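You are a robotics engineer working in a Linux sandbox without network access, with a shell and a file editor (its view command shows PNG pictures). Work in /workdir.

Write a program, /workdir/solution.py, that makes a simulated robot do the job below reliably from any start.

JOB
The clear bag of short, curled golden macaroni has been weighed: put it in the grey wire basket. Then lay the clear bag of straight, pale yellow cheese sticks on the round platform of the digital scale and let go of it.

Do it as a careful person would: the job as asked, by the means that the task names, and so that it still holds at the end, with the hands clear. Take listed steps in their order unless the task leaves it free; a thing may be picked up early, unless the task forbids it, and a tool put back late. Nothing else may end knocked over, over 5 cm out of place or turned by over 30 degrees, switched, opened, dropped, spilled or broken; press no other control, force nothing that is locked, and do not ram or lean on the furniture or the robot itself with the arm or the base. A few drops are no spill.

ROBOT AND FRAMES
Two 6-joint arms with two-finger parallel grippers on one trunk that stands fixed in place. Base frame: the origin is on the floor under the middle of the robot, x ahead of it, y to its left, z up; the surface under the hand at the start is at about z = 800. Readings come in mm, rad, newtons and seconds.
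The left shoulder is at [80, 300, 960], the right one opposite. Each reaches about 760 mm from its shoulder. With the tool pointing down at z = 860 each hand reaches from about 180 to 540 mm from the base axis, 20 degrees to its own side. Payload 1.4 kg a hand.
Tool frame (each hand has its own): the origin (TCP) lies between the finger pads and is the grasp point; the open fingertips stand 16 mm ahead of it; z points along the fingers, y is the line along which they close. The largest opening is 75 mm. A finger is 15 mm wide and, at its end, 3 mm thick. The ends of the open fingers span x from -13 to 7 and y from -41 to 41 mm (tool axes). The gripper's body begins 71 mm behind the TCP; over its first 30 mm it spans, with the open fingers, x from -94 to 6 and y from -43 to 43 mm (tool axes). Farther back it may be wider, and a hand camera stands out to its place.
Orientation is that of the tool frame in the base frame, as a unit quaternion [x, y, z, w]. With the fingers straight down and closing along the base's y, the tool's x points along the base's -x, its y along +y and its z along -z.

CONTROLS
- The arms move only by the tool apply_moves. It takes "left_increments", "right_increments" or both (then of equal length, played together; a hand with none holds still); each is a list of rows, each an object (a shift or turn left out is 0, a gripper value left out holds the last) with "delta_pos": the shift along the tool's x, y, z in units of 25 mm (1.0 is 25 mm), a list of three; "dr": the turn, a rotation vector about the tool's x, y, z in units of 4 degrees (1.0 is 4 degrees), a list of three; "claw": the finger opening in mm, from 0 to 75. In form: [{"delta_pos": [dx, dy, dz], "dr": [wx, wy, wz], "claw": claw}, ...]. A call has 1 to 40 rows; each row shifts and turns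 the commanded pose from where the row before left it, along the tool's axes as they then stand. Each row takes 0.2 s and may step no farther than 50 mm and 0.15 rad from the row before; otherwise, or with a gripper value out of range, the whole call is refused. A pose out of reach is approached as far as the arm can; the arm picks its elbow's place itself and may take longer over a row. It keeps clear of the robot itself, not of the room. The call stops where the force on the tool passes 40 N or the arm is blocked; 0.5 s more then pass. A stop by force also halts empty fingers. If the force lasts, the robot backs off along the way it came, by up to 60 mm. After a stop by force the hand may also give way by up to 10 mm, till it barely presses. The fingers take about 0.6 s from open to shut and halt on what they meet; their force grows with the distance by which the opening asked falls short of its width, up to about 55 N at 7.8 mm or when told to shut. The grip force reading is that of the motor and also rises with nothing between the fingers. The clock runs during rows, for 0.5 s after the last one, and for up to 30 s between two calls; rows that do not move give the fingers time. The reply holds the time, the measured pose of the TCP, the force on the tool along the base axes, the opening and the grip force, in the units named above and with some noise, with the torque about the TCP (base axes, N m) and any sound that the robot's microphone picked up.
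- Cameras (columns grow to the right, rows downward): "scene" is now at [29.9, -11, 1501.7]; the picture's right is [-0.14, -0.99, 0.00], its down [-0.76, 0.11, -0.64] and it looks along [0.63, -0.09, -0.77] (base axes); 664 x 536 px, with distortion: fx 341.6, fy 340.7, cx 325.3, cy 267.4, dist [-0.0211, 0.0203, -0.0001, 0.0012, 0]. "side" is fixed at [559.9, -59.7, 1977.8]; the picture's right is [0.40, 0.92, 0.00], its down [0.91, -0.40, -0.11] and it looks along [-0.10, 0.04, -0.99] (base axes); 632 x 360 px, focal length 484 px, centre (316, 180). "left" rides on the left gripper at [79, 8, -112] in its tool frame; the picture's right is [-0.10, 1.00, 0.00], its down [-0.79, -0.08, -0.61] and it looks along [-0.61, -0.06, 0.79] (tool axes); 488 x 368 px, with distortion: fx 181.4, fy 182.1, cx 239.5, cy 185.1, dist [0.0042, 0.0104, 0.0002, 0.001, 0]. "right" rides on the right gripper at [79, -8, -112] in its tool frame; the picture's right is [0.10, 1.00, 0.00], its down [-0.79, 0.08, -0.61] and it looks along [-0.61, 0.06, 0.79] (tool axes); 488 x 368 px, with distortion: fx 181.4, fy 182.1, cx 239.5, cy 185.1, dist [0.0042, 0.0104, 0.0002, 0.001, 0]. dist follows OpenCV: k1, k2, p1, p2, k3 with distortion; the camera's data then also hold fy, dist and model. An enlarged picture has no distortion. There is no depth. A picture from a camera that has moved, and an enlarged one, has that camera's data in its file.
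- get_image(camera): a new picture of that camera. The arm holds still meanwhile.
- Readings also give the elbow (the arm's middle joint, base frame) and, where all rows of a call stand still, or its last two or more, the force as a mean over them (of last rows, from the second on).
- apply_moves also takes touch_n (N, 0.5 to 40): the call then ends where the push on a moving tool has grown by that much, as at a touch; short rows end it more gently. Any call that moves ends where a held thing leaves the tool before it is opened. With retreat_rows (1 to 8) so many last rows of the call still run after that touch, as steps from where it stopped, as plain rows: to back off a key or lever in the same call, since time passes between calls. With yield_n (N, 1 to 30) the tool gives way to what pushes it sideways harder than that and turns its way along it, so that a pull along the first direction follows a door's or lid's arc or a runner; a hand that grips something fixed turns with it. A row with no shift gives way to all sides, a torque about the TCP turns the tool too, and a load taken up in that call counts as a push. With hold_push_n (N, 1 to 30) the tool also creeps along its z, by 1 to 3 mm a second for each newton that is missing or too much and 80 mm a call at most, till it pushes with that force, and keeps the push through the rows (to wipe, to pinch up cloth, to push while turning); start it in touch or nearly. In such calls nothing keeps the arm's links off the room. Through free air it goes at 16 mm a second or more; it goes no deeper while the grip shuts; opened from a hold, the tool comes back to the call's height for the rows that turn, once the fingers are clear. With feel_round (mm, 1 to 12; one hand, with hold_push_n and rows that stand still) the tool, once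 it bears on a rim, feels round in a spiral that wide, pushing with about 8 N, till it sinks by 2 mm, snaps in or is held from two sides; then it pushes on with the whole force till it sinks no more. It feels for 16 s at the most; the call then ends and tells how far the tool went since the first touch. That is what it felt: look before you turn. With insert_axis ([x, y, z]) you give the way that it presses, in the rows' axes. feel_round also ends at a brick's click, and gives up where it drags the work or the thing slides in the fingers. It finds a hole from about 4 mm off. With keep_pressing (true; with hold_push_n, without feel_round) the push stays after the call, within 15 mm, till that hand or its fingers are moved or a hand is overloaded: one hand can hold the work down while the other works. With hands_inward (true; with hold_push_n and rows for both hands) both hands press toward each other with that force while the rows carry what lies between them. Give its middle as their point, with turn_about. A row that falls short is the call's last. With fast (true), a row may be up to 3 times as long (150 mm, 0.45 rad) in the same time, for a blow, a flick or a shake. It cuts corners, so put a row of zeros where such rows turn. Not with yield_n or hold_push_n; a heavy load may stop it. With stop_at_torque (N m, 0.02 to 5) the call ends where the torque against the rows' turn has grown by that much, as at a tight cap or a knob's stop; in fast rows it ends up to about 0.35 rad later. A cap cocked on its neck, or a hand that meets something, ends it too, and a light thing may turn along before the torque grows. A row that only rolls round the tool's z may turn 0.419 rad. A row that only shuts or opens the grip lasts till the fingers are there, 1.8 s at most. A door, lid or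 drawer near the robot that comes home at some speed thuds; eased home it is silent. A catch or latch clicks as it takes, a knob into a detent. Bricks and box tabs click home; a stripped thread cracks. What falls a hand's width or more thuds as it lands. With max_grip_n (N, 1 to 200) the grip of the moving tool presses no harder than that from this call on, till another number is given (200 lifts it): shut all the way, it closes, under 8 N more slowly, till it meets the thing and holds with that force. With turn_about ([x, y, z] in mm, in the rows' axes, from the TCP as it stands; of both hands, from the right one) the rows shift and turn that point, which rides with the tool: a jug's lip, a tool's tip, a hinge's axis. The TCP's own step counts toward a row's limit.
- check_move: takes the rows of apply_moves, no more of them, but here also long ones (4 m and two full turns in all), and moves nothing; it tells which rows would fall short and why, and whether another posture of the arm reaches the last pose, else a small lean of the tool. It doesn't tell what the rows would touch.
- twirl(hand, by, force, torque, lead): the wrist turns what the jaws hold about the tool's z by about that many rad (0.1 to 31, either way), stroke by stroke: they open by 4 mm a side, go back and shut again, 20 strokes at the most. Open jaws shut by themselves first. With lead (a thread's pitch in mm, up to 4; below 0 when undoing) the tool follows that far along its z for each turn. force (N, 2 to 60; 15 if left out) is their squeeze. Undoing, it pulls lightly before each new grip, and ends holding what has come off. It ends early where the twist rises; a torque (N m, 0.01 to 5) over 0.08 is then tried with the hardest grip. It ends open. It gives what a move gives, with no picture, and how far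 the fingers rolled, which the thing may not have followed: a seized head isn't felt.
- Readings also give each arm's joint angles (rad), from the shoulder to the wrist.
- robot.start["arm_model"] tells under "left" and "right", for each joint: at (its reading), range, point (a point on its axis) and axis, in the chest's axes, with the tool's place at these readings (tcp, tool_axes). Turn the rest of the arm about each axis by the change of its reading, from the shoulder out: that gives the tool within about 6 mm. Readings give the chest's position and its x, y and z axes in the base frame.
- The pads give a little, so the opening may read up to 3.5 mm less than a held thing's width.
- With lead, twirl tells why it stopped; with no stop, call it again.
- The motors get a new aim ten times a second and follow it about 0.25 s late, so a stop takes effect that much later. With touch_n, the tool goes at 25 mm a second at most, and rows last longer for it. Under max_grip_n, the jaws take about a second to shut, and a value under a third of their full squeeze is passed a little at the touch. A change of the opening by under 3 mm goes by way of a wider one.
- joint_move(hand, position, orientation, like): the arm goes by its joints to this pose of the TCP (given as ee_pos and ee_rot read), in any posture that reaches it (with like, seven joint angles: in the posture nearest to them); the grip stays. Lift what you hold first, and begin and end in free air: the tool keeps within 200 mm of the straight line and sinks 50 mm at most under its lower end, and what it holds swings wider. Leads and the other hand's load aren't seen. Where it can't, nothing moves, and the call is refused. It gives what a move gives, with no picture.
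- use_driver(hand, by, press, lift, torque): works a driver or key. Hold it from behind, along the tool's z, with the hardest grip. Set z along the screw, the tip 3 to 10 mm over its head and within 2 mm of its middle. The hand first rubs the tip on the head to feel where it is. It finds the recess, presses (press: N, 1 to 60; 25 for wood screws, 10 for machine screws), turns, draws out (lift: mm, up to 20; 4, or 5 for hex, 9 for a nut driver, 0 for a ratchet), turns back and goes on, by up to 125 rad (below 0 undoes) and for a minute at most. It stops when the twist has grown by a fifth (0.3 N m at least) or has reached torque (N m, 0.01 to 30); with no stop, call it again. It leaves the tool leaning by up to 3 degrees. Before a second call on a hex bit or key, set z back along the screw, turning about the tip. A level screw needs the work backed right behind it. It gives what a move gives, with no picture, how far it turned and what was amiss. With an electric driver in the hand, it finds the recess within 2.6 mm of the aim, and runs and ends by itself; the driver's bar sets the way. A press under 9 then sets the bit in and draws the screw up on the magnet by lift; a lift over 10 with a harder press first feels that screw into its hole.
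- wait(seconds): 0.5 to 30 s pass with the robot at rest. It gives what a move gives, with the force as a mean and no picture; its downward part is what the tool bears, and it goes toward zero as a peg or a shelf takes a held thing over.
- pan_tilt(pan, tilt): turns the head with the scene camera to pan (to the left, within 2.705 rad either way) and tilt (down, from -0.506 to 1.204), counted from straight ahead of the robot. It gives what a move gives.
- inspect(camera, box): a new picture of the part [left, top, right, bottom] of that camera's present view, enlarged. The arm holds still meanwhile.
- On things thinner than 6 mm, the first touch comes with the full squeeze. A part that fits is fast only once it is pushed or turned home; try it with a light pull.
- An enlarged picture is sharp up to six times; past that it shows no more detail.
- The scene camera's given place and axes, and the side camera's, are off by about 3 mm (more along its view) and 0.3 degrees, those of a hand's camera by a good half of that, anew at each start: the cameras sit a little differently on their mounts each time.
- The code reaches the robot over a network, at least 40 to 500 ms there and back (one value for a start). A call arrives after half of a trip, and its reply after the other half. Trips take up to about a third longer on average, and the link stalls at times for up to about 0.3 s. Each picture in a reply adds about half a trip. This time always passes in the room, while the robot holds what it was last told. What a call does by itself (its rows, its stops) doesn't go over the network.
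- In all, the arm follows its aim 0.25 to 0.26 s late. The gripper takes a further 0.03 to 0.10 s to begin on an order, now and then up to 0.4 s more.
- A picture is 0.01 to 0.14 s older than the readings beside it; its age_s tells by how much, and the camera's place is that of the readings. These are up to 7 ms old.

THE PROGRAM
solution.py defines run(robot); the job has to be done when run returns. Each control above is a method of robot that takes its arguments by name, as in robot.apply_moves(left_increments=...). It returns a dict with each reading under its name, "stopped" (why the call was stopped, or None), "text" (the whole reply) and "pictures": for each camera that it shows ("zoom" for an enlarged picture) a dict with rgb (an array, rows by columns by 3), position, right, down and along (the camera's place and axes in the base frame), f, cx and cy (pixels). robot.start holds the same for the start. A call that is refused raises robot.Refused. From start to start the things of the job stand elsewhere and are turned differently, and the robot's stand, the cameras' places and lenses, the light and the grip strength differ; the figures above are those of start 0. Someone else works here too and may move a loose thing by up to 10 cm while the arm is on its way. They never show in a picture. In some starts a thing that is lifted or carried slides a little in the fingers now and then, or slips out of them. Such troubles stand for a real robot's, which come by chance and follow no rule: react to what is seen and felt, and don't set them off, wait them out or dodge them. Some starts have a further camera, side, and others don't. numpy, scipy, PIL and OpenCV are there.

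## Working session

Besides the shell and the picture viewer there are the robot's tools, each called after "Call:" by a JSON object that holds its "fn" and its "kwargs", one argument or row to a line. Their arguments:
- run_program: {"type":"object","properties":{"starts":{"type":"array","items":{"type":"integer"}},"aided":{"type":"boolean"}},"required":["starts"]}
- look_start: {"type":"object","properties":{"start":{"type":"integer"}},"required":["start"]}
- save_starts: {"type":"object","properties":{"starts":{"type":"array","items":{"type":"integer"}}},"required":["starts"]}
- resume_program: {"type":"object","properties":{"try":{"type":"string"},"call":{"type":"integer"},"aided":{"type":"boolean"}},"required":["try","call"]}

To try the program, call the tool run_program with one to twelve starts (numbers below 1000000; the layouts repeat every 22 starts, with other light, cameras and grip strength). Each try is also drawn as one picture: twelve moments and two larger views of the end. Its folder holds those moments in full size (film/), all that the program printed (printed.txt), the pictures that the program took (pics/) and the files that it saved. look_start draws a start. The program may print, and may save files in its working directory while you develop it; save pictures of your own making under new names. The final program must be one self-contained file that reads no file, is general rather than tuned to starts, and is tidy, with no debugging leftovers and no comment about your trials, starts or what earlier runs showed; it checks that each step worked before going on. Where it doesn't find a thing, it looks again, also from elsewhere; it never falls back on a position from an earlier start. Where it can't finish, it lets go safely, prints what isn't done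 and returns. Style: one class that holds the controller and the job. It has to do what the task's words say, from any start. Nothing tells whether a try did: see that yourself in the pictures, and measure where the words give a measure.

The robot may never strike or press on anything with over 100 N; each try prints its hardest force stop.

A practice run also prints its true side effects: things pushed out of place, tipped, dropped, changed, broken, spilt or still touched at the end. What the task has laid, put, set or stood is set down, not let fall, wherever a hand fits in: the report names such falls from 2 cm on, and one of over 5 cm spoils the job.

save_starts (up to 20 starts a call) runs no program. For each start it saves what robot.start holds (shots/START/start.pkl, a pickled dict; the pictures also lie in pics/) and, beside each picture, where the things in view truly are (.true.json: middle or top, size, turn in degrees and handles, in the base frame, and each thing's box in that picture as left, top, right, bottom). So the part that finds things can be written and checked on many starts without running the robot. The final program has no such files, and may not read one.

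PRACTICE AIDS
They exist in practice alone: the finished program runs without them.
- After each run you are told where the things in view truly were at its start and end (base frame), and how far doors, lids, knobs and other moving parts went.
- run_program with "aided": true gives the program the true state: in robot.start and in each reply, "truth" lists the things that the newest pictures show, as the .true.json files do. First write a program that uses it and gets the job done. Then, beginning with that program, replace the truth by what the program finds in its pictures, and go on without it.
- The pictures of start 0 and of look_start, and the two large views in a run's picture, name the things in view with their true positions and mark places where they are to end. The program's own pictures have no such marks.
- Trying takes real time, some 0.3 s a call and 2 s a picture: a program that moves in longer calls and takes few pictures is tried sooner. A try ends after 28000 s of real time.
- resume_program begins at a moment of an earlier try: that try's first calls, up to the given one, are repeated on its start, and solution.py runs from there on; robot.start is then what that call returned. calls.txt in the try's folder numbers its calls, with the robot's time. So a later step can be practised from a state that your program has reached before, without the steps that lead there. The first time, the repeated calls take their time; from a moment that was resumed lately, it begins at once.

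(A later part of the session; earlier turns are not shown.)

Call:
{"fn": "run_program", "kwargs": {
  "starts": [110,111,112,113,114,115,116,117,118,119,120,121],
  "aided": false
}}

```text
start 110: the program ran to its end; ended at 165 s after 108 calls; force stops 0; side effects: none; picture: runs/023_start110/film.png
truly, at the start (base frame, mm): macaroni snack bag middle [565.0, 59.0, 851.0], turned -90.0 degrees; delivery basket middle [510.0, -180.0, 875.0], turned 0.0 degrees; cheese stick bag middle [680.0, 353.0, 813.0], turned 51.0 degrees; round scale platform middle [550.0, 50.0, 831.0], turned -90.0 degrees; round flowered jar middle [569.0, -568.0, 886.0], turned 110.0 degrees; bucket lid middle [572.0, -572.0, 981.0], turned -90.0 degrees; power key middle [450.0, 31.0, 826.0], slid to -0.0 (shut 0.0, open 2.0); digital scale middle [520.0, 50.0, 814.0], turned -90.0 degrees; see-through lid middle [663.0, -391.0, 806.0], turned -42.0 degrees; tare key middle [450.0, 8.0, 826.0], slid to -0.0 (shut 0.0, open 2.0); cracker crumb middle [745.0, -326.0, 803.0], turned -90.0 degrees; spiral cracker middle [771.0, -347.0, 878.0], turned -118.0 degrees; spiral cracker middle [778.0, -375.0, 870.0], turned -113.0 degrees; snack label middle [765.0, 147.0, 809.0], turned -80.0 degrees; spiral cracker middle [784.0, -362.0, 899.0], turned -104.0 degrees; spiral cracker middle [787.0, -373.0, 844.0], turned 129.0 degrees
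truly, at the end (base frame, mm): macaroni snack bag middle [496.0, -186.0, 819.0]; delivery basket middle [510.0, -180.0, 875.0], turned 0.0 degrees; cheese stick bag middle [538.0, 41.0, 847.0]; round scale platform middle [551.0, 51.0, 831.0], turned -90.0 degrees; bucket lid middle [572.0, -572.0, 981.0], turned -90.0 degrees; round flowered jar middle [569.0, -568.0, 886.0], turned 110.0 degrees; see-through lid middle [663.0, -391.0, 806.0], turned -42.0 degrees
truly, parts that move: power key slides from 0 (shut) to 2 (open) mm: -0 at the start, -0 to -0 on the way, -0 at the end; tare key slides from 0 (shut) to 2 (open) mm: -0 at the start, -0 to -0 on the way, -0 at the end; tape roll turns from 0 (shut) to 360 (open) degrees: 0 at the start, 0 to 0 on the way, 0 at the end
Done: the macaroni bag is in the basket and the cheese stick bag lies on the scale.

start 111: the program ran to its end; ended at 226 s after 129 calls; force stops 0; side effects: none; picture: runs/023_start111/film.png
truly, at the start (base frame, mm): macaroni snack bag middle [565.0, -41.0, 851.0], turned -90.0 degrees; delivery basket middle [510.0, -280.0, 875.0], turned 0.0 degrees; cheese stick bag middle [504.0, 193.0, 813.0], turned 63.0 degrees; round scale platform middle [550.0, -50.0, 831.0], turned -90.0 degrees; tare key middle [450.0, -92.0, 826.0], slid to -0.0 (shut 0.0, open 2.0); power key middle [450.0, -69.0, 826.0], slid to -0.0 (shut 0.0, open 2.0); digital scale middle [520.0, -50.0, 814.0], turned -90.0 degrees; spiral cracker middle [711.0, -265.0, 816.0], turned -80.0 degrees; see-through lid middle [663.0, -491.0, 806.0], turned -42.0 degrees; spiral cracker middle [733.0, -262.0, 823.0], turned 29.0 degrees; spiral cracker middle [758.0, -311.0, 816.0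], turned -5.0 degrees; spiral cracker middle [762.0, -285.0, 821.0], turned -20.0 degrees; spiral cracker middle [762.0, -261.0, 816.0], turned 10.0 degrees; cracker crumb middle [745.0, -426.0, 803.0], turned -90.0 degrees; spiral cracker middle [786.0, -279.0, 827.0], turned 5.0 degrees; spiral cracker middle [771.0, -447.0, 878.0], turned -118.0 degrees
truly, at the end (base frame, mm): macaroni snack bag middle [501.0, -276.0, 817.0]; delivery basket middle [510.0, -280.0, 875.0], turned 0.0 degrees; cheese stick bag middle [545.0, -59.0, 848.0]; round scale platform middle [550.0, -48.0, 831.0], turned -92.0 degrees; bucket lid middle [572.0, -672.0, 981.0], turned -90.0 degrees; round flowered jar middle [569.0, -668.0, 886.0], turned 110.0 degrees; tare key middle [451.0, -91.0, 826.0], slid to -0.0 (shut 0.0, open 2.0); see-through lid middle [663.0, -491.0, 806.0], turned -42.0 degrees; power key middle [451.0, -68.0, 826.0], slid to -0.0 (shut 0.0, open 2.0)
truly, parts that move: tare key slides from 0 (shut) to 2 (open) mm: -0 at the start, -0 to -0 on the way, -0 at the end; power key slides from 0 (shut) to 2 (open) mm: -0 at the start, -0 to -0 on the way, -0 at the end; tape roll turns from 0 (shut) to 360 (open) degrees: 0 at the start, 0 to 0 on the way, 0 at the end; second bag cabinet drawer slides from 0 (shut) to 455 (open) mm: 0 at the start, 0 to 0 on the way, 0 at the end
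Done: the macaroni bag is in the basket and the cheese stick bag lies on the scale.

start 112: the program ran to its end; ended at 176 s after 97 calls; force stops 0; side effects: none; picture: runs/023_start112/film.png
truly, at the start (base frame, mm): macaroni snack bag middle [565.0, 9.0, 851.0], turned -90.0 degrees; delivery basket middle [510.0, -230.0, 875.0], turned 0.0 degrees; cheese stick bag middle [518.0, 264.0, 813.0], turned -12.0 degrees; round scale platform middle [550.0, 0.0, 831.0], turned -90.0 degrees; tare key middle [450.0, -42.0, 826.0], slid to -0.0 (shut 0.0, open 2.0); power key middle [450.0, -19.0, 826.0], slid to -0.0 (shut 0.0, open 2.0); digital scale middle [520.0, 0.0, 814.0], turned -90.0 degrees; spiral cracker middle [711.0, -215.0, 816.0], turned -80.0 degrees; spiral cracker middle [733.0, -212.0, 823.0], turned 29.0 degrees; see-through lid middle [663.0, -441.0, 806.0], turned -42.0 degrees; spiral cracker middle [758.0, -261.0, 816.0], turned -5.0 degrees; spiral cracker middle [762.0, -235.0, 821.0], turned -20.0 degrees; spiral cracker middle [762.0, -211.0, 816.0], turned 10.0 degrees; spiral cracker middle [786.0, -229.0, 827.0], turned 5.0 degrees; zip bag bundle middle [797.0, -259.0, 806.0], turned -91.0 degrees; spiral cracker middle [771.0, -397.0, 878.0], turned -118.0 degrees
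truly, at the end (base frame, mm): macaroni snack bag middle [508.0, -241.0, 820.0]; delivery basket middle [510.0, -230.0, 875.0], turned 0.0 degrees; cheese stick bag middle [559.0, -5.0, 847.0]; round scale platform middle [549.0, 0.0, 831.0], turned -93.0 degrees; bucket lid middle [572.0, -622.0, 981.0], turned -90.0 degrees; round flowered jar middle [569.0, -618.0, 886.0], turned 110.0 degrees; see-through lid middle [663.0, -441.0, 806.0], turned -42.0 degrees
truly, parts that move: tare key slides from 0 (shut) to 2 (open) mm: -0 at the start, -0 to -0 on the way, -0 at the end; power key slides from 0 (shut) to 2 (open) mm: -0 at the start, -0 to -0 on the way, -0 at the end; tape roll turns from 0 (shut) to 360 (open) degrees: 0 at the start, 0 to 0 on the way, 0 at the end; second bag cabinet drawer slides from 0 (shut) to 455 (open) mm: 0 at the start, 0 to 0 on the way, 0 at the end
Done: the macaroni bag is in the basket and the cheese stick bag lies on the scale.

start 113: the program ran to its end; ended at 184 s after 106 calls; force stops 0; side effects: none; picture: runs/023_start113/film.png
truly, at the start (base frame, mm): macaroni snack bag middle [565.0, 59.0, 851.0], turned -90.0 degrees; delivery basket middle [510.0, -180.0, 875.0], turned 0.0 degrees; cheese stick bag middle [502.0, 362.0, 813.0], turned 42.0 degrees; round scale platform middle [550.0, 50.0, 831.0], turned -90.0 degrees; round flowered jar middle [569.0, -568.0, 886.0], turned 110.0 degrees; bucket lid middle [572.0, -572.0, 981.0], turned -90.0 degrees; power key middle [450.0, 31.0, 826.0], slid to -0.0 (shut 0.0, open 2.0); digital scale middle [520.0, 50.0, 814.0], turned -90.0 degrees; see-through lid middle [663.0, -391.0, 806.0], turned -42.0 degrees; tare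 key middle [450.0, 8.0, 826.0], slid to -0.0 (shut 0.0, open 2.0); spiral cracker middle [771.0, -347.0, 878.0], turned -118.0 degrees; spiral cracker middle [778.0, -375.0, 870.0], turned -113.0 degrees; snack label middle [765.0, 147.0, 809.0], turned -80.0 degrees; spiral cracker middle [784.0, -362.0, 899.0], turned -104.0 degrees; spiral cracker middle [787.0, -373.0, 844.0], turned 129.0 degrees; spiral cracker middle [789.0, -399.0, 893.0], turned 24.0 degrees
truly, at the end (base frame, mm): macaroni snack bag middle [546.0, -106.0, 819.0]; delivery basket middle [523.0, -121.0, 875.0], turned 0.0 degrees; cheese stick bag middle [537.0, 46.0, 861.0]; round scale platform middle [550.0, 51.0, 831.0], turned -89.0 degrees; bucket lid middle [572.0, -572.0, 981.0], turned -90.0 degrees; round flowered jar middle [569.0, -568.0, 886.0], turned 110.0 degrees; see-through lid middle [663.0, -391.0, 806.0], turned -42.0 degrees
truly, parts that move: power key slides from 0 (shut) to 2 (open) mm: -0 at the start, -0 to -0 on the way, -0 at the end; tare key slides from 0 (shut) to 2 (open) mm: -0 at the start, -0 to -0 on the way, -0 at the end; tape roll turns from 0 (shut) to 360 (open) degrees: 0 at the start, 0 to 0 on the way, 0 at the end; second bag cabinet drawer slides from 0 (shut) to 455 (open) mm: 0 at the start, 0 to 0 on the way, 0 at the end
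Done: the macaroni bag is in the basket and the cheese stick bag lies on the scale.

start 114: the program ran to its end; ended at 71 s after 51 calls; force stops 0; side effects: macaroni bag on the floor; macaroni bag was dropped, not set down; macaroni snack bag was let fall 99 cm into its place; picture: runs/023_start114/film.png
truly, at the start (base frame, mm): macaroni snack bag middle [515.0, 9.0, 851.0], turned -90.0 degrees; delivery basket middle [460.0, -230.0, 875.0], turned 0.0 degrees; cheese stick bag middle [503.0, 233.0, 813.0], turned 52.0 degrees; round scale platform middle [500.0, 0.0, 831.0], turned -90.0 degrees; tare key middle [400.0, -42.0, 826.0], slid to -0.0 (shut 0.0, open 2.0); power key middle [400.0, -19.0, 826.0], slid to -0.0 (shut 0.0, open 2.0); digital scale middle [470.0, 0.0, 814.0], turned -90.0 degrees; spiral cracker middle [661.0, -215.0, 816.0], turned -80.0 degrees; spiral cracker middle [683.0, -212.0, 823.0], turned 29.0 degrees; see-through lid middle [613.0, -441.0, 806.0], turned -42.0 degrees; spiral cracker middle [708.0, -261.0, 816.0], turned -5.0 degrees; spiral cracker middle [712.0, -235.0, 821.0], turned -20.0 degrees; spiral cracker middle [712.0, -211.0, 816.0], turned 10.0 degrees; spiral cracker middle [736.0, -229.0, 827.0], turned 5.0 degrees; zip bag bundle middle [747.0, -259.0, 806.0], turned -91.0 degrees; spiral cracker middle [755.0, -226.0, 821.0], turned -70.0 degrees
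truly, at the end (base frame, mm): macaroni snack bag middle [91.0, -557.0, 18.0]; delivery basket middle [460.0, -230.0, 875.0], turned 0.0 degrees; cheese stick bag middle [503.0, 233.0, 813.0], turned 52.0 degrees; round scale platform middle [502.0, 0.0, 831.0], turned -93.0 degrees; bucket lid middle [522.0, -622.0, 981.0], turned -90.0 degrees; round flowered jar middle [519.0, -618.0, 886.0], turned 110.0 degrees; see-through lid middle [613.0, -441.0, 806.0], turned -42.0 degrees; tare key middle [401.0, -42.0, 826.0], slid to -0.0 (shut 0.0, open 2.0)
truly, parts that move: tare key slides from 0 (shut) to 2 (open) mm: -0 at the start, -0 to -0 on the way, -0 at the end; power key slides from 0 (shut) to 2 (open) mm: -0 at the start, -0 to -0 on the way, -0 at the end; tape roll turns from 0 (shut) to 360 (open) degrees: 0 at the start, 0 to 0 on the way, 0 at the end
Not done: put the macaroni bag in the basket and lay the cheese stick bag on the scale (the macaroni bag is nowhere to be seen).

start 115: the program ran to its end; ended at 157 s after 105 calls; force stops 0; side effects: none; picture: runs/023_start115/film.png
truly, at the start (base frame, mm): macaroni snack bag middle [565.0, 9.0, 851.0], turned -90.0 degrees; delivery basket middle [510.0, -230.0, 875.0], turned 0.0 degrees; cheese stick bag middle [588.0, 212.0, 813.0], turned -130.0 degrees; round scale platform middle [550.0, 0.0, 831.0], turned -90.0 degrees; tare key middle [450.0, -42.0, 826.0], slid to -0.0 (shut 0.0, open 2.0); power key middle [450.0, -19.0, 826.0], slid to -0.0 (shut 0.0, open 2.0); digital scale middle [520.0, 0.0, 814.0], turned -90.0 degrees; spiral cracker middle [711.0, -215.0, 816.0], turned -80.0 degrees; spiral cracker middle [733.0, -212.0, 823.0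], turned 29.0 degrees; see-through lid middle [663.0, -441.0, 806.0], turned -42.0 degrees; spiral cracker middle [758.0, -261.0, 816.0], turned -5.0 degrees; spiral cracker middle [762.0, -235.0, 821.0], turned -20.0 degrees; spiral cracker middle [762.0, -211.0, 816.0], turned 10.0 degrees; cracker crumb middle [745.0, -376.0, 803.0], turned -90.0 degrees; spiral cracker middle [786.0, -229.0, 827.0], turned 5.0 degrees; zip bag bundle middle [797.0, -259.0, 806.0], turned -91.0 degrees
truly, at the end (base frame, mm): macaroni snack bag middle [506.0, -242.0, 817.0]; delivery basket middle [510.0, -230.0, 875.0], turned 0.0 degrees; cheese stick bag middle [553.0, -15.0, 847.0]; round scale platform middle [550.0, 1.0, 831.0], turned -94.0 degrees; bucket lid middle [572.0, -622.0, 981.0], turned -90.0 degrees; round flowered jar middle [569.0, -618.0, 886.0], turned 110.0 degrees; see-through lid middle [663.0, -441.0, 806.0], turned -42.0 degrees
truly, parts that move: tare key slides from 0 (shut) to 2 (open) mm: -0 at the start, -0 to -0 on the way, -0 at the end; power key slides from 0 (shut) to 2 (open) mm: -0 at the start, -0 to -0 on the way, -0 at the end; second bag cabinet drawer slides from 0 (shut) to 455 (open) mm: 0 at the start, 0 to 0 on the way, 0 at the end
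Done: the macaroni bag is in the basket and the cheese stick bag lies on the scale.

start 116: the program ran to its end; ended at 125 s after 72 calls; force stops 0; side effects: none; picture: runs/023_start116/film.png
truly, at the start (base frame, mm): macaroni snack bag middle [615.0, 9.0, 851.0], turned -90.0 degrees; delivery basket middle [561.0, -230.0, 875.0], turned 0.0 degrees; cheese stick bag middle [596.0, 169.0, 813.0], turned 10.0 degrees; round scale platform middle [600.0, 0.0, 831.0], turned -90.0 degrees; tare key middle [500.0, -42.0, 826.0], slid to -0.0 (shut 0.0, open 2.0); power key middle [500.0, -19.0, 826.0], slid to -0.0 (shut 0.0, open 2.0); digital scale middle [570.0, 0.0, 814.0], turned -90.0 degrees; see-through lid middle [713.0, -441.0, 806.0], turned -42.0 degrees; round flowered jar middle [619.0, -618.0, 886.0], turned 110.0 degrees
truly, at the end (base frame, mm): macaroni snack bag middle [602.0, -218.0, 818.0]; delivery basket middle [561.0, -230.0, 875.0], turned 0.0 degrees; cheese stick bag middle [598.0, 2.0, 849.0]; round scale platform middle [599.0, 1.0, 831.0], turned -90.0 degrees; bucket lid middle [622.0, -622.0, 981.0], turned -90.0 degrees; round flowered jar middle [619.0, -618.0, 886.0], turned 110.0 degrees
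truly, parts that move: tare key slides from 0 (shut) to 2 (open) mm: -0 at the start, -0 to -0 on the way, -0 at the end; power key slides from 0 (shut) to 2 (open) mm: -0 at the start, -0 to -0 on the way, -0 at the end; tape roll turns from 0 (shut) to 360 (open) degrees: 0 at the start, 0 to 0 on the way, 0 at the end; second bag cabinet drawer slides from 0 (shut) to 455 (open) mm: 0 at the start, 0 to 0 on the way, 0 at the end
Done: the macaroni bag is in the basket and the cheese stick bag lies on the scale.

start 117: the program ran to its end; ended at 159 s after 97 calls; force stops 0; side effects: none; picture: runs/023_start117/film.png
truly, at the start (base frame, mm): macaroni snack bag middle [565.0, 9.0, 851.0], turned -90.0 degrees; delivery basket middle [510.0, -230.0, 875.0], turned 0.0 degrees; cheese stick bag middle [514.0, 293.0, 813.0], turned -24.0 degrees; round scale platform middle [550.0, 0.0, 831.0], turned -90.0 degrees; tare key middle [450.0, -42.0, 826.0], slid to -0.0 (shut 0.0, open 2.0); power key middle [450.0, -19.0, 826.0], slid to -0.0 (shut 0.0, open 2.0); digital scale middle [520.0, 0.0, 814.0], turned -90.0 degrees; spiral cracker middle [711.0, -215.0, 816.0], turned -80.0 degrees; spiral cracker middle [733.0, -212.0, 823.0], turned 29.0 degrees; see-through lid middle [663.0, -441.0, 806.0], turned -42.0 degrees; spiral cracker middle [758.0, -261.0, 816.0], turned -5.0 degrees; spiral cracker middle [762.0, -235.0, 821.0], turned -20.0 degrees; spiral cracker middle [762.0, -211.0, 816.0], turned 10.0 degrees; spiral cracker middle [786.0, -229.0, 827.0], turned 5.0 degrees; zip bag bundle middle [797.0, -259.0, 806.0], turned -91.0 degrees; spiral cracker middle [771.0, -397.0, 878.0], turned -118.0 degrees
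truly, at the end (base frame, mm): macaroni snack bag middle [516.0, -236.0, 818.0]; delivery basket middle [510.0, -230.0, 875.0], turned 0.0 degrees; cheese stick bag middle [554.0, 1.0, 847.0]; round scale platform middle [551.0, 0.0, 831.0], turned -92.0 degrees; bucket lid middle [572.0, -622.0, 981.0], turned -90.0 degrees; round flowered jar middle [569.0, -618.0, 886.0], turned 110.0 degrees; see-through lid middle [663.0, -441.0, 806.0], turned -42.0 degrees
truly, parts that move: tare key slides from 0 (shut) to 2 (open) mm: -0 at the start, -0 to -0 on the way, -0 at the end; power key slides from 0 (shut) to 2 (open) mm: -0 at the start, -0 to -0 on the way, -0 at the end; tape roll turns from 0 (shut) to 360 (open) degrees: 0 at the start, 0 to 0 on the way, 0 at the end; second bag cabinet drawer slides from 0 (shut) to 455 (open) mm: 0 at the start, 0 to 0 on the way, 0 at the end
Done: the macaroni bag is in the basket and the cheese stick bag lies on the scale.

start 118: the program ran to its end; ended at 197 s after 129 calls; force stops 0; side effects: none; picture: runs/023_start118/film.png
truly, at the start (base frame, mm): macaroni snack bag middle [565.0, 9.0, 851.0], turned -90.0 degrees; delivery basket middle [510.0, -230.0, 875.0], turned 0.0 degrees; cheese stick bag middle [512.0, 246.0, 813.0], turned -55.0 degrees; round scale platform middle [550.0, 0.0, 831.0], turned -90.0 degrees; tare key middle [450.0, -42.0, 826.0], slid to -0.0 (shut 0.0, open 2.0); power key middle [450.0, -19.0, 826.0], slid to -0.0 (shut 0.0, open 2.0); digital scale middle [520.0, 0.0, 814.0], turned -90.0 degrees; spiral cracker middle [711.0, -215.0, 816.0], turned -80.0 degrees; spiral cracker middle [733.0, -212.0, 823.0], turned 29.0 degrees; see-through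 lid middle [663.0, -441.0, 806.0], turned -42.0 degrees; spiral cracker middle [758.0, -261.0, 816.0], turned -5.0 degrees; spiral cracker middle [762.0, -235.0, 821.0], turned -20.0 degrees; spiral cracker middle [762.0, -211.0, 816.0], turned 10.0 degrees; cracker crumb middle [745.0, -376.0, 803.0], turned -90.0 degrees; spiral cracker middle [786.0, -229.0, 827.0], turned 5.0 degrees; zip bag bundle middle [797.0, -259.0, 806.0], turned -91.0 degrees
truly, at the end (base frame, mm): macaroni snack bag middle [507.0, -206.0, 818.0]; delivery basket middle [510.0, -230.0, 875.0], turned 0.0 degrees; cheese stick bag middle [553.0, 11.0, 845.0]; round scale platform middle [550.0, 1.0, 831.0], turned -83.0 degrees; bucket lid middle [572.0, -622.0, 981.0], turned -90.0 degrees; round flowered jar middle [569.0, -618.0, 886.0], turned 110.0 degrees; see-through lid middle [663.0, -441.0, 806.0], turned -42.0 degrees
truly, parts that move: tare key slides from 0 (shut) to 2 (open) mm: -0 at the start, -0 to -0 on the way, -0 at the end; power key slides from 0 (shut) to 2 (open) mm: -0 at the start, -0 to -0 on the way, -0 at the end; tape roll turns from 0 (shut) to 360 (open) degrees: 0 at the start, 0 to 0 on the way, 0 at the end; second bag cabinet drawer slides from 0 (shut) to 455 (open) mm: 0 at the start, 0 to 0 on the way, 0 at the end
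Done: the macaroni bag is in the basket and the cheese stick bag lies on the scale.

start 119: the program ran to its end; ended at 260 s after 138 calls; force stops 0; side effects: none; picture: runs/023_start119/film.png
truly, at the start (base frame, mm): macaroni snack bag middle [615.0, 9.0, 851.0], turned -90.0 degrees; delivery basket middle [560.0, -230.0, 875.0], turned 0.0 degrees; cheese stick bag middle [660.0, 212.0, 813.0], turned -70.0 degrees; round scale platform middle [600.0, 0.0, 831.0], turned -90.0 degrees; tare key middle [500.0, -42.0, 826.0], slid to -0.0 (shut 0.0, open 2.0); power key middle [500.0, -19.0, 826.0], slid to -0.0 (shut 0.0, open 2.0); digital scale middle [570.0, 0.0, 814.0], turned -90.0 degrees; see-through lid middle [713.0, -441.0, 806.0], turned -42.0 degrees; round flowered jar middle [619.0, -618.0, 886.0], turned 110.0 degrees
truly, at the end (base frame, mm): macaroni snack bag middle [518.0, -284.0, 820.0]; delivery basket middle [518.0, -291.0, 875.0], turned 0.0 degrees; cheese stick bag middle [594.0, 11.0, 846.0]; round scale platform middle [602.0, 0.0, 831.0], turned -90.0 degrees; bucket lid middle [622.0, -622.0, 981.0], turned -90.0 degrees; round flowered jar middle [619.0, -618.0, 886.0], turned 110.0 degrees
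truly, parts that move: tare key slides from 0 (shut) to 2 (open) mm: -0 at the start, -0 to -0 on the way, -0 at the end; power key slides from 0 (shut) to 2 (open) mm: -0 at the start, -0 to -0 on the way, -0 at the end; tape roll turns from 0 (shut) to 360 (open) degrees: 0 at the start, 0 to 0 on the way, 0 at the end; second bag cabinet drawer slides from 0 (shut) to 455 (open) mm: 0 at the start, 0 to 0 on the way, 0 at the end
Done: the macaroni bag is in the basket and the cheese stick bag lies on the scale.

start 120: the program ran to its end; ended at 169 s after 107 calls; force stops 0; side effects: none; picture: runs/023_start120/film.png
truly, at the start (base frame, mm): macaroni snack bag middle [615.0, 59.0, 851.0], turned -90.0 degrees; delivery basket middle [560.0, -180.0, 875.0], turned 0.0 degrees; cheese stick bag middle [567.0, 238.0, 813.0], turned -92.0 degrees; round scale platform middle [600.0, 50.0, 831.0], turned -90.0 degrees; power key middle [500.0, 31.0, 826.0], slid to -0.0 (shut 0.0, open 2.0); digital scale middle [570.0, 50.0, 814.0], turned -90.0 degrees; tare key middle [500.0, 8.0, 826.0], slid to -0.0 (shut 0.0, open 2.0); round flowered jar middle [619.0, -568.0, 886.0], turned 110.0 degrees; see-through lid middle [713.0, -391.0, 806.0], turned -42.0 degrees; bucket lid middle [622.0, -572.0, 981.0], turned -90.0 degrees
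truly, at the end (base frame, mm): macaroni snack bag middle [569.0, -176.0, 819.0]; delivery basket middle [560.0, -180.0, 875.0], turned 0.0 degrees; cheese stick bag middle [613.0, 55.0, 847.0]; round scale platform middle [601.0, 50.0, 831.0], turned -95.0 degrees; bucket lid middle [622.0, -572.0, 981.0], turned -90.0 degrees; round flowered jar middle [619.0, -568.0, 886.0], turned 110.0 degrees
truly, parts that move: power key slides from 0 (shut) to 2 (open) mm: -0 at the start, -0 to -0 on the way, -0 at the end; tare key slides from 0 (shut) to 2 (open) mm: -0 at the start, -0 to -0 on the way, -0 at the end; second bag cabinet drawer slides from 0 (shut) to 455 (open) mm: 0 at the start, 0 to 0 on the way, 0 at the end
Done: the macaroni bag is in the basket and the cheese stick bag lies on the scale.

start 121: the program ran to its end; ended at 229 s after 132 calls; force stops 0; side effects: none; picture: runs/023_start121/film.png
truly, at the start (base frame, mm): macaroni snack bag middle [565.0, 9.0, 851.0], turned -90.0 degrees; delivery basket middle [510.0, -230.0, 875.0], turned 0.0 degrees; cheese stick bag middle [503.0, 180.0, 813.0], turned 101.0 degrees; round scale platform middle [550.0, 0.0, 831.0], turned -90.0 degrees; tare key middle [450.0, -42.0, 826.0], slid to -0.0 (shut 0.0, open 2.0); power key middle [450.0, -19.0, 826.0], slid to -0.0 (shut 0.0, open 2.0); digital scale middle [520.0, 0.0, 814.0], turned -90.0 degrees; spiral cracker middle [711.0, -215.0, 816.0], turned -80.0 degrees; spiral cracker middle [733.0, -212.0, 823.0], turned 29.0 degrees; see-through lid middle [663.0, -441.0, 806.0], turned -42.0 degrees; spiral cracker middle [758.0, -261.0, 816.0], turned -5.0 degrees; spiral cracker middle [762.0, -235.0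, 821.0], turned -20.0 degrees; spiral cracker middle [762.0, -211.0, 816.0], turned 10.0 degrees; cracker crumb middle [745.0, -376.0, 803.0], turned -90.0 degrees; spiral cracker middle [786.0, -229.0, 827.0], turned 5.0 degrees; zip bag bundle middle [797.0, -259.0, 806.0], turned -91.0 degrees
truly, at the end (base frame, mm): macaroni snack bag middle [509.0, -219.0, 818.0]; delivery basket middle [510.0, -230.0, 875.0], turned 0.0 degrees; cheese stick bag middle [540.0, -25.0, 846.0]; round scale platform middle [552.0, 0.0, 831.0], turned -91.0 degrees; bucket lid middle [572.0, -622.0, 981.0], turned -90.0 degrees; round flowered jar middle [569.0, -618.0, 886.0], turned 110.0 degrees; see-through lid middle [663.0, -441.0, 806.0], turned -42.0 degrees
truly, parts that move: tare key slides from 0 (shut) to 2 (open) mm: -0 at the start, -0 to -0 on the way, -0 at the end; power key slides from 0 (shut) to 2 (open) mm: -0 at the start, -0 to -0 on the way, -0 at the end; tape roll turns from 0 (shut) to 360 (open) degrees: 0 at the start, 0 to 0 on the way, 0 at the end; second bag cabinet drawer slides from 0 (shut) to 455 (open) mm: 0 at the start, 0 to 0 on the way, 0 at the end
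Done: the macaroni bag is in the basket and the cheese stick bag lies on the scale.
```

View /workdir/runs/023_start114/film.png

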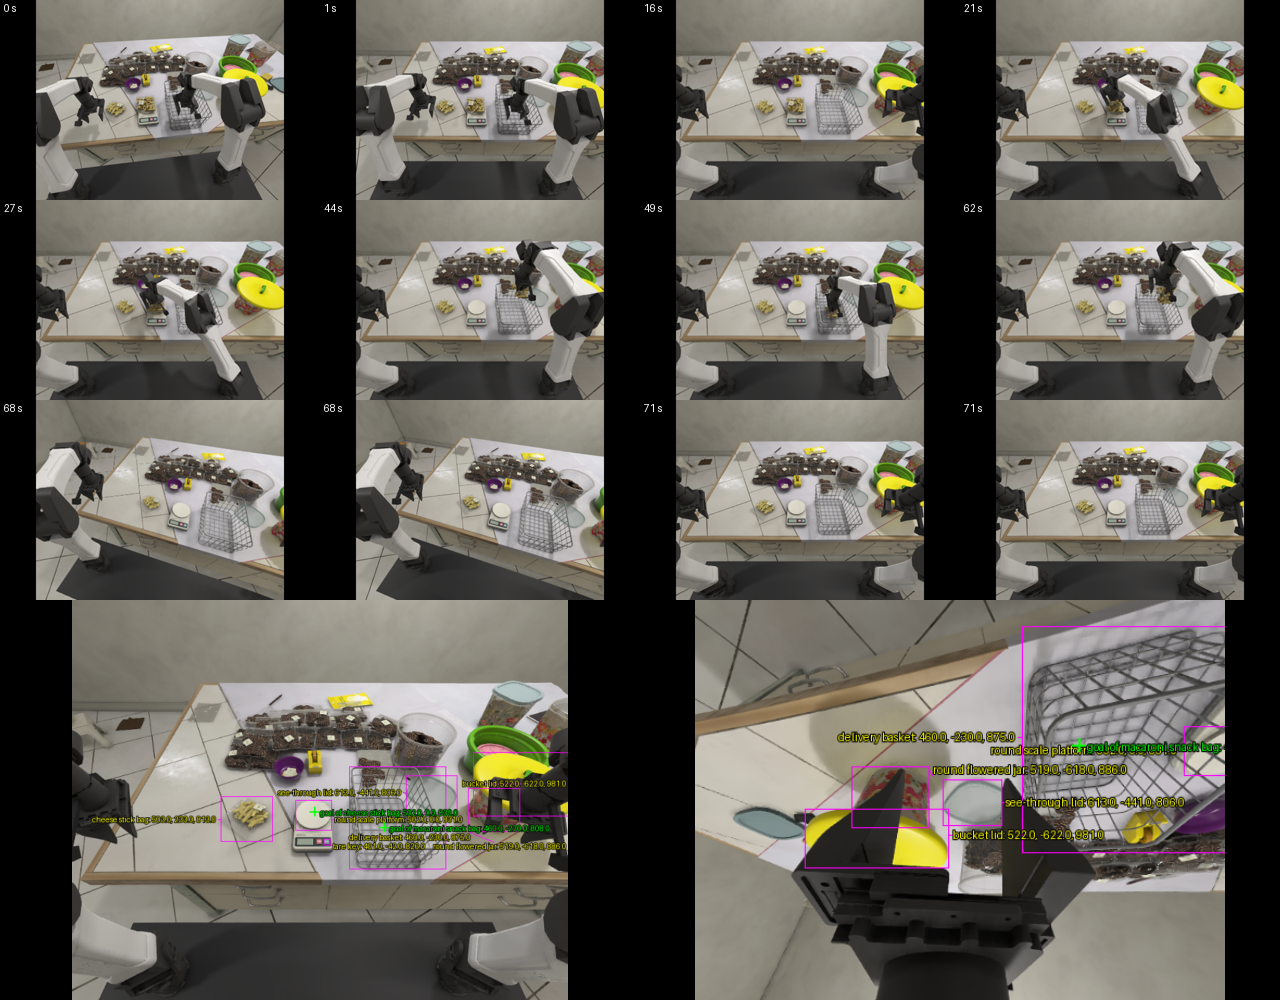

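```bash
cd /workdir && cut -c1-200 runs/023_start114/calls.txt | head -60; ls runs/023_start114/pics runs/023_start114/film
```

```text
1 1.1 s pan_tilt
2 1.2 s get_image
3 3.4 s apply_moves
4 6.0 s apply_moves
5 8.8 s apply_moves
6 12.0 s apply_moves
7 12.0 s inspect
8 15.6 s apply_moves
9 19.4 s apply_moves
10 19.4 s inspect
11 21.4 s apply_moves
12 22.3 s apply_moves
13 23.4 s apply_moves
14 24.3 s apply_moves
15 25.3 s apply_moves
16 26.2 s apply_moves
17 27.2 s apply_moves
18 28.2 s apply_moves
19 29.1 s apply_moves
20 30.1 s apply_moves
21 31.0 s apply_moves
22 32.0 s apply_moves
23 36.4 s apply_moves
24 39.9 s apply_moves
25 43.8 s apply_moves
26 43.9 s inspect
27 46.9 s apply_moves
28 47.9 s apply_moves
29 48.9 s apply_moves
30 49.8 s apply_moves
31 50.8 s apply_moves
32 51.7 s apply_moves
33 53.2 s apply_moves
34 55.0 s apply_moves
35 56.4 s apply_moves
36 56.4 s get_image
37 57.8 s apply_moves
38 57.9 s get_image
39 62.1 s apply_moves
40 64.7 s apply_moves
41 64.7 s inspect
42 66.6 s inspect
43 68.0 s pan_tilt
44 68.0 s get_image
45 68.1 s inspect
46 69.6 s pan_tilt
47 69.7 s get_image
48 69.8 s inspect
49 71.1 s pan_tilt
50 71.1 s get_image
51 71.2 s inspect
runs/023_start114/film:
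00_0s.png
01_1s.png
02_16s.png
03_21s.png
04_27s.png
05_44s.png
06_49s.png
07_62s.png
08_68s.png
09_68s.png
10_71s.png
11_71s.png

runs/023_start114/pics:
000_left.json
000_left.png
000_right.json
000_right.png
000_scene.json
000_scene.png
000_side.json
000_side.png
002_scene.json
002_scene.png
008_zoom.json
008_zoom.png
012_zoom.json
012_zoom.png
032_zoom.json
032_zoom.png
044_right.json
044_right.png
046_right.json
046_right.png
050_zoom.json
050_zoom.png
051_zoom.json
051_zoom.png
054_scene.json
054_scene.png
055_zoom.json
055_zoom.png
057_scene.json
057_scene.png
058_zoom.json
058_zoom.png
060_scene.json
060_scene.png
061_zoom.json
061_zoom.png
```

```bash
cd /workdir && python - <<'EOF'
from PIL import Image
import numpy as np
d='runs/023_start114/'
a=[Image.open(d+f'pics/{n}_right.png').convert('RGB').resize((732,552)) for n in('044','046')]
f=[Image.open(d+'film/'+n).convert('RGB') for n in('06_49s.png','07_62s.png')]
print(f[0].size)
f=[x.crop((330,130,574,314)).resize((732,552),Image.BICUBIC) for x in f]
Image.fromarray(np.vstack([np.hstack(a),np.hstack(f)])).save('/tmp/a.png')
EOF
```

```text
(640, 400)
```

View /tmp/a.png

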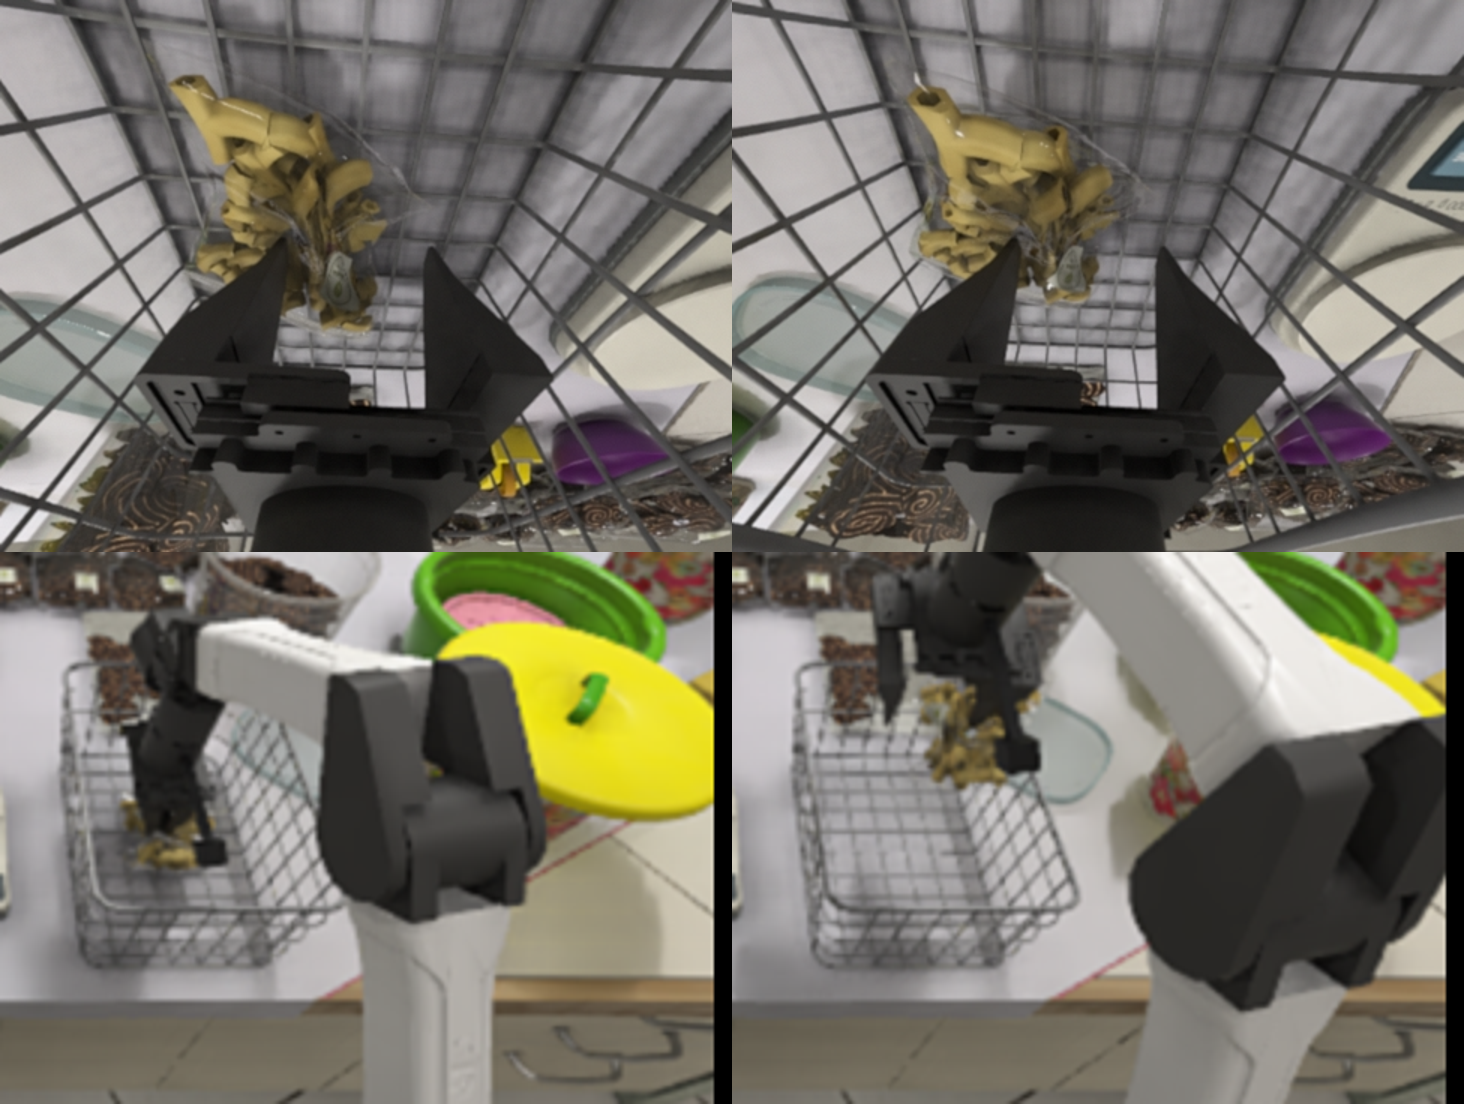

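```bash
cd /workdir && grep -c "stays_behind True" runs/*/detail.txt | awk -F: '{s+=$2} END{print s}'; grep -n "stays_behind False" runs/*/detail.txt; cat runs/023_start114/pics/044_right.json; cat lib.py | head -60; cat e6.py | head -50
```

```text
87
runs/018_start19/detail.txt:105:    > stays_behind False
runs/018_start19/detail.txt:112:    > stays_behind False
runs/018_start19/detail.txt:119:    > stays_behind False
runs/018_start19/detail.txt:126:    > stays_behind False
{"position": [377.2, -221.0, 944.6], "right": [-0.0322, 0.9995, 0.0067], "down": [0.792, 0.0214, 0.6101], "along": [0.6097, 0.0249, -0.7923], "f": 181.4, "cx": 239.5, "cy": 185.1, "fy": 182.1, "dist": [0.0042, 0.0104, 0.0002, 0.001, 0], "model": "radial", "age_s": 0.031}import numpy as np, cv2
from scipy.spatial.transform import Rotation as Rot, Slerp
np.set_printoptions(precision=1,suppress=True,linewidth=160)
def ori(az,tilt,roll=0):
    R0=np.diag([-1.,1,-1])
    return Rot.from_euler('z',az,degrees=True).as_matrix()@Rot.from_euler('y',-tilt,degrees=True).as_matrix()@R0@Rot.from_euler('z',roll,degrees=True).as_matrix()
class C:
    def __init__(s,robot):
        s.robot=robot; s.r=robot.start; s.cams=dict(robot.start.get('pictures',{}))
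        s.truth={}; s.take(robot.start)
        s.cmd={h:s.pose(h) for h in ('left','right')}
    def take(s,r):
        if 'left_ee_pos' in r: s.r=r
        for t in r.get('truth',[]): s.truth[t['name']]=t
        for k,v in r.get('pictures',{}).items(): s.cams[k]=v
        return r
    def pose(s,h): return np.array(s.r[h+'_ee_pos'],float),Rot.from_quat(s.r[h+'_ee_rot']).as_matrix()
    def rep(s,h,tag=''):
        p,R=s.pose(h); pc,Rc=s.cmd[h]
        ex=[l for l in s.r['text'].split('\n') if not l.split(':')[0] in ('time_s','chest position','chest axes','head pan, tilt') and not l.startswith(('left_','right_','left joints','right joints'))]
        print(f"[{s.r['time_s']:.1f}] {tag} {h} p{p} err{p-pc} rot{np.degrees(Rot.from_matrix(R@Rc.T).as_rotvec())} F{np.array(s.r[h+'_ft_force'])} gap {s.r[h+'_finger_gap']} gf {s.r[h+'_finger_force']}",[e[:90] for e in ex])
    def rows(s,h,p,R,step=30,rstep=.12,claw=None):
        p0,R0=s.cmd[h]; rv=Rot.from_matrix(R0.T@R).as_rotvec()
        n=max(1,int(np.ceil(max(np.linalg.norm(p-p0)/step,np.linalg.norm(rv)/rstep))))
        out=[]
        for i in range(n):
            Ri=R0@Rot.from_rotvec(rv*i/n).as_matrix()
            row={'delta_pos':(Ri.T@(p-p0)/n/25).tolist(),'dr':(np.degrees(rv/n)/4).tolist()}
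            if claw is not None: row['claw']=claw
            out.append(row)
        s.cmd[h]=(np.array(p,float),R)
        return out
    def go(s,h,p,R=None,step=30,claw=None,tag='',**kw):
        R=s.cmd[h][1] if R is None else R
        rows=s.rows(h,np.array(p,float),R,step,claw=claw)
        for i in range(0,len(rows),40):
            r=s.take(s.robot.apply_moves(**{h+'_increments':rows[i:i+40]},**kw))
            if r['stopped']: break
        s.rep(h,tag)
        if r['stopped']: s.cmd[h]=s.pose(h)
        return r
    def claw(s,h,w,n=3,**kw):
        r=s.take(s.robot.apply_moves(**{h+'_increments':[{'claw':w}]*n},**kw)); s.rep(h,'claw')
        if r['stopped']: s.cmd[h]=s.pose(h)
        return r
    def px(s,p,c):
        c=s.cams[c] if isinstance(c,str) else c
        d=np.array(p)-c['position']; z=d@c['along']
        return np.array([c['cx']+c['f']*(d@c['right'])/z, c['cy']+c['f']*(d@c['down'])/z])
    def zoom(s,cam,p,mm=130):
        c=s.cams[cam]; u,v=s.px(p,c); w=mm*c['f']/((np.array(p)-c['position'])@c['along']); H,W=c['rgb'].shape[:2]; h=w*H/W
        return s.take(s.robot.inspect(camera=cam,box=[int(max(0,u-w)),int(max(0,v-h)),int(min(W,u+w)),int(min(H,v+h))]))['pictures']['zoom']
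    def pic(s,cam): return s.take(s.robot.get_image(camera=cam))['pictures'][cam]
    def tr(s,*names):
        for k,t in s.truth.items():
            if any(k.startswith(n) for n in names): print('    ',{a:b for a,b in t.items() if a!='box'})
def run(robot):
    c=C(robot); h='right'
    def m(tag):
        c.pic('scene'); t=c.truth[[k for k in c.truth if k.startswith('maca')][0]]; print('   BAG',tag,t['centre'],[k[2] for k in t['corners']],t['top_z'])
    def hz(w): robot.inspect(camera=h,box=[240-int(w*1.3),170-w,240+int(w*1.3),170+w])
    c.cmd[h]=(np.array([543.3,6.6,895.8]),ori(32.4,28.6))
    c.take(robot.wait(seconds=0.5)); c.rep(h,'wait'); hz(70)
    c.go(h,[543.3,6.6,965],ori(32.4,36),step=36)
    c.go(h,[543.3,6.6,1037],ori(32.4,48),step=36); hz(70)
    c.go(h,[533,-74,1037],ori(22,38),step=36)
    c.go(h,[523,-155,1037],ori(11,28),step=36)
    c.go(h,[512.3,-236.3,1037],ori(0.5,22),step=36); hz(70)
    c.go(h,[479.4,-240,1037],ori(0.5,16),step=36)
    for i in range(3): c.take(robot.wait(seconds=2)); c.rep(h,'wait')
    m('end')
```

```bash
cd /workdir && sed -n 60,160p runs/018_start19/detail.txt | cut -c1-170; cat runs/018_start19/printed.txt
```

```text
      T maca [ 431. -153. 1023.]  lowcorner 1019 top 1043
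    > holding True
28 inspect place_has_moved/look
    > best_frame (array([ 468., -163.,    0.]), 0.39)
    > place_has_moved True
    > plan_descent [ 502.3 -177.8 1037.   -26.1   62.     0. ] [ 502.3 -177.8  821.   -26.1   48.     0. ] room 16
29 [52] deliver/travel l p[ 502. -175. 1037.] e[-0.3  2.8  0. ] ori[-26.1  62.    0. ] F[-2  5 -3] gap 2.9 gf 46.8   
      T maca [ 513. -167. 1028.]  lowcorner 1017 top 1058
    > holding True
30 inspect place_has_moved/look
    > best_frame (array([ 468., -179.,    0.]), 0.39)
    > place_has_moved True
    > plan_descent [ 421.6 -151.1 1037.   -79.6   48.     0. ] [ 421.6 -151.1  821.   -79.6   30.     0. ] room 8
31 [55] deliver/travel l p[ 418.6 -150.8 1037.5] e[-3.   0.3  0.5] ori[-79.6  48.    0. ] F[-6  5 -4] gap 2.9 gf 46.7   
      T maca [ 430. -155. 1023.]  lowcorner 1017 top 1044
    > holding True
32 inspect place_has_moved/look
    > best_frame (array([ 468., -163.,    0.]), 0.39)
    > place_has_moved True
    > plan_descent [ 502.3 -177.8 1037.   -26.1   62.     0. ] [ 502.3 -177.8  821.   -26.1   48.     0. ] room 16
33 [59] deliver/travel l p[ 502.7 -174.9 1035.7] e[ 0.4  2.9 -1.3] ori[-26.1  62.    0. ] F[-8 12 -5] gap 2.9 gf 47.2   
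      T maca [ 515. -168. 1024.]  lowcorner 1006 top 1056
    > holding True
34 inspect place_has_moved/look
    > best_frame (array([ 468., -179.,    0.]), 0.38)
    > place_has_moved True
    > plan_descent [ 421.6 -151.1 1037.   -79.6   48.     0. ] [ 421.6 -151.1  821.   -79.6   30.     0. ] room 8
35 [62] deliver/travel l p[ 419.2 -151.  1036.3] e[-2.4  0.1 -0.7] ori[-79.6  48.    0. ] F[-8  7 -5] gap 3.0 gf 46.6   
      T maca [ 430. -155. 1020.]  lowcorner 1013 top 1041
    > holding True
36 inspect place_has_moved/look
    > best_frame (array([ 468., -163.,    0.]), 0.39)
    > place_has_moved True
37 [66] g/touch_down l p[ 427.4 -157.7  876.1] e[ 5.8 -6.6 27.1] ori[-79.6  48.    0. ] F[-2  0  6] gap 3.0 gf 46.9   
      T maca [ 440. -162.  860.]  lowcorner 853 top 883
38 [67] g/touch_down l p[ 427.5 -156.6  872.9] e[ 8.9 -8.8 30.9] ori[-79.6  46.7   0. ] F[1 0 7] gap 3.0 gf 46.7   
    > touch_down False
39 [68] release/slide l p[ 429.4 -156.2  870.3] e[ 7.8 -5.1 28.3] ori[-79.6  48.    0. ] F[ 2 -1  5] gap 3.2 gf 46.8   
      T maca [ 443. -160.  854.]  lowcorner 846 top 877
      T deli [ 477. -185.  875.] 1.0 
40 [69] release/set_grip l p[ 428.6 -156.5  868.6] e[ 7.  -5.4 26.6] ori[-79.6  48.    0. ] F[-4  4  5] gap 74.8 gf 0.0   
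      T maca [ 437. -175.  820.]  lowcorner 813 top 838
41 get_image stays_behind/hand_view
42 [71] stays_behind/slide l p[ 421.  -148.4  869.3] e[-0.6  2.7 -7.7] ori[-79.6  48.    0. ] F[-3  3 -2] gap 74.8 gf 0.0   
43 get_image stays_behind/hand_view
    > stays_behind False
44 [73] release/slide l p[ 427.6 -156.8  867.5] e[ 6.  -5.7 25.5] ori[-79.6  48.    0. ] F[ 2 -2  5] gap 74.8 gf 0.1   
45 [75] release/set_grip l p[ 428.5 -157.   867.6] e[ 6.9 -5.9 25.6] ori[-79.6  48.    0. ] F[-2  2  5] gap 37.0 gf 0.2   
46 [76] release/set_grip l p[ 428.9 -156.6  867.6] e[ 7.3 -5.5 25.6] ori[-79.6  48.    0. ] F[-1  0  6] gap 75.2 gf 0.0   
47 get_image stays_behind/hand_view
48 [78] stays_behind/slide l p[ 421.3 -149.2  868.1] e[-0.3  1.9 -8.9] ori[-79.6  48.    0. ] F[-3  3 -4] gap 75.2 gf 0.1   
49 get_image stays_behind/hand_view
    > stays_behind False
50 [80] release/slide l p[ 428.  -156.8  867.2] e[ 6.4 -5.7 25.2] ori[-79.6  48.    0. ] F[1 0 6] gap 75.2 gf 0.0   
51 [82] release/set_grip l p[ 428.8 -157.9  867.5] e[ 7.2 -6.8 25.5] ori[-79.6  48.    0. ] F[-2  3  4] gap 36.9 gf 0.0   
52 [83] release/set_grip l p[ 429.  -157.7  867.4] e[ 7.4 -6.6 25.4] ori[-79.6  48.    0. ] F[-5  4  4] gap 75.0 gf 0.1   
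53 get_image stays_behind/hand_view
54 [84] stays_behind/slide l p[ 421.2 -149.9  868.3] e[-0.4  1.2 -8.7] ori[-79.6  48.    0. ] F[ 1  0 -4] gap 75.0 gf 0.0   
55 get_image stays_behind/hand_view
    > stays_behind False
56 [86] release/slide l p[ 427.1 -156.   866.6] e[ 5.5 -4.9 24.6] ori[-79.6  48.    0. ] F[1 1 6] gap 75.0 gf 0.1   
57 [88] release/set_grip l p[ 428.3 -157.2  867. ] e[ 6.7 -6.1 25. ] ori[-79.6  48.    0. ] F[0 0 6] gap 37.4 gf 0.1   
58 [90] release/set_grip l p[ 428.2 -157.3  867. ] e[ 6.6 -6.2 25. ] ori[-79.6  48.    0. ] F[1 0 6] gap 75.1 gf 0.0   
59 get_image stays_behind/hand_view
60 [91] stays_behind/slide l p[ 422.  -150.3  867.5] e[ 0.4  0.8 -9.5] ori[-79.6  48.    0. ] F[ 3 -2 -3] gap 75.1 gf 0.1   
61 get_image stays_behind/hand_view
    > stays_behind False
62 [96] release/slide l p[ 422.6 -150.5 1043.4] e[1.  0.6 6.4] ori[-79.6  48.    0. ] F[-7  7 -5] gap 75.1 gf 0.1   
63 [100] park/travel l p[ 300.2  418.6 1036. ] e[ 0.2 -1.4 -1. ] ori[20. 10.  0.] F[ 0 -1  0] gap 75.1 gf 0.1   
Not done: put the macaroni bag in the basket and lay the cheese stick bag on the scale (the macaroni bag could not be set down in its place).
```

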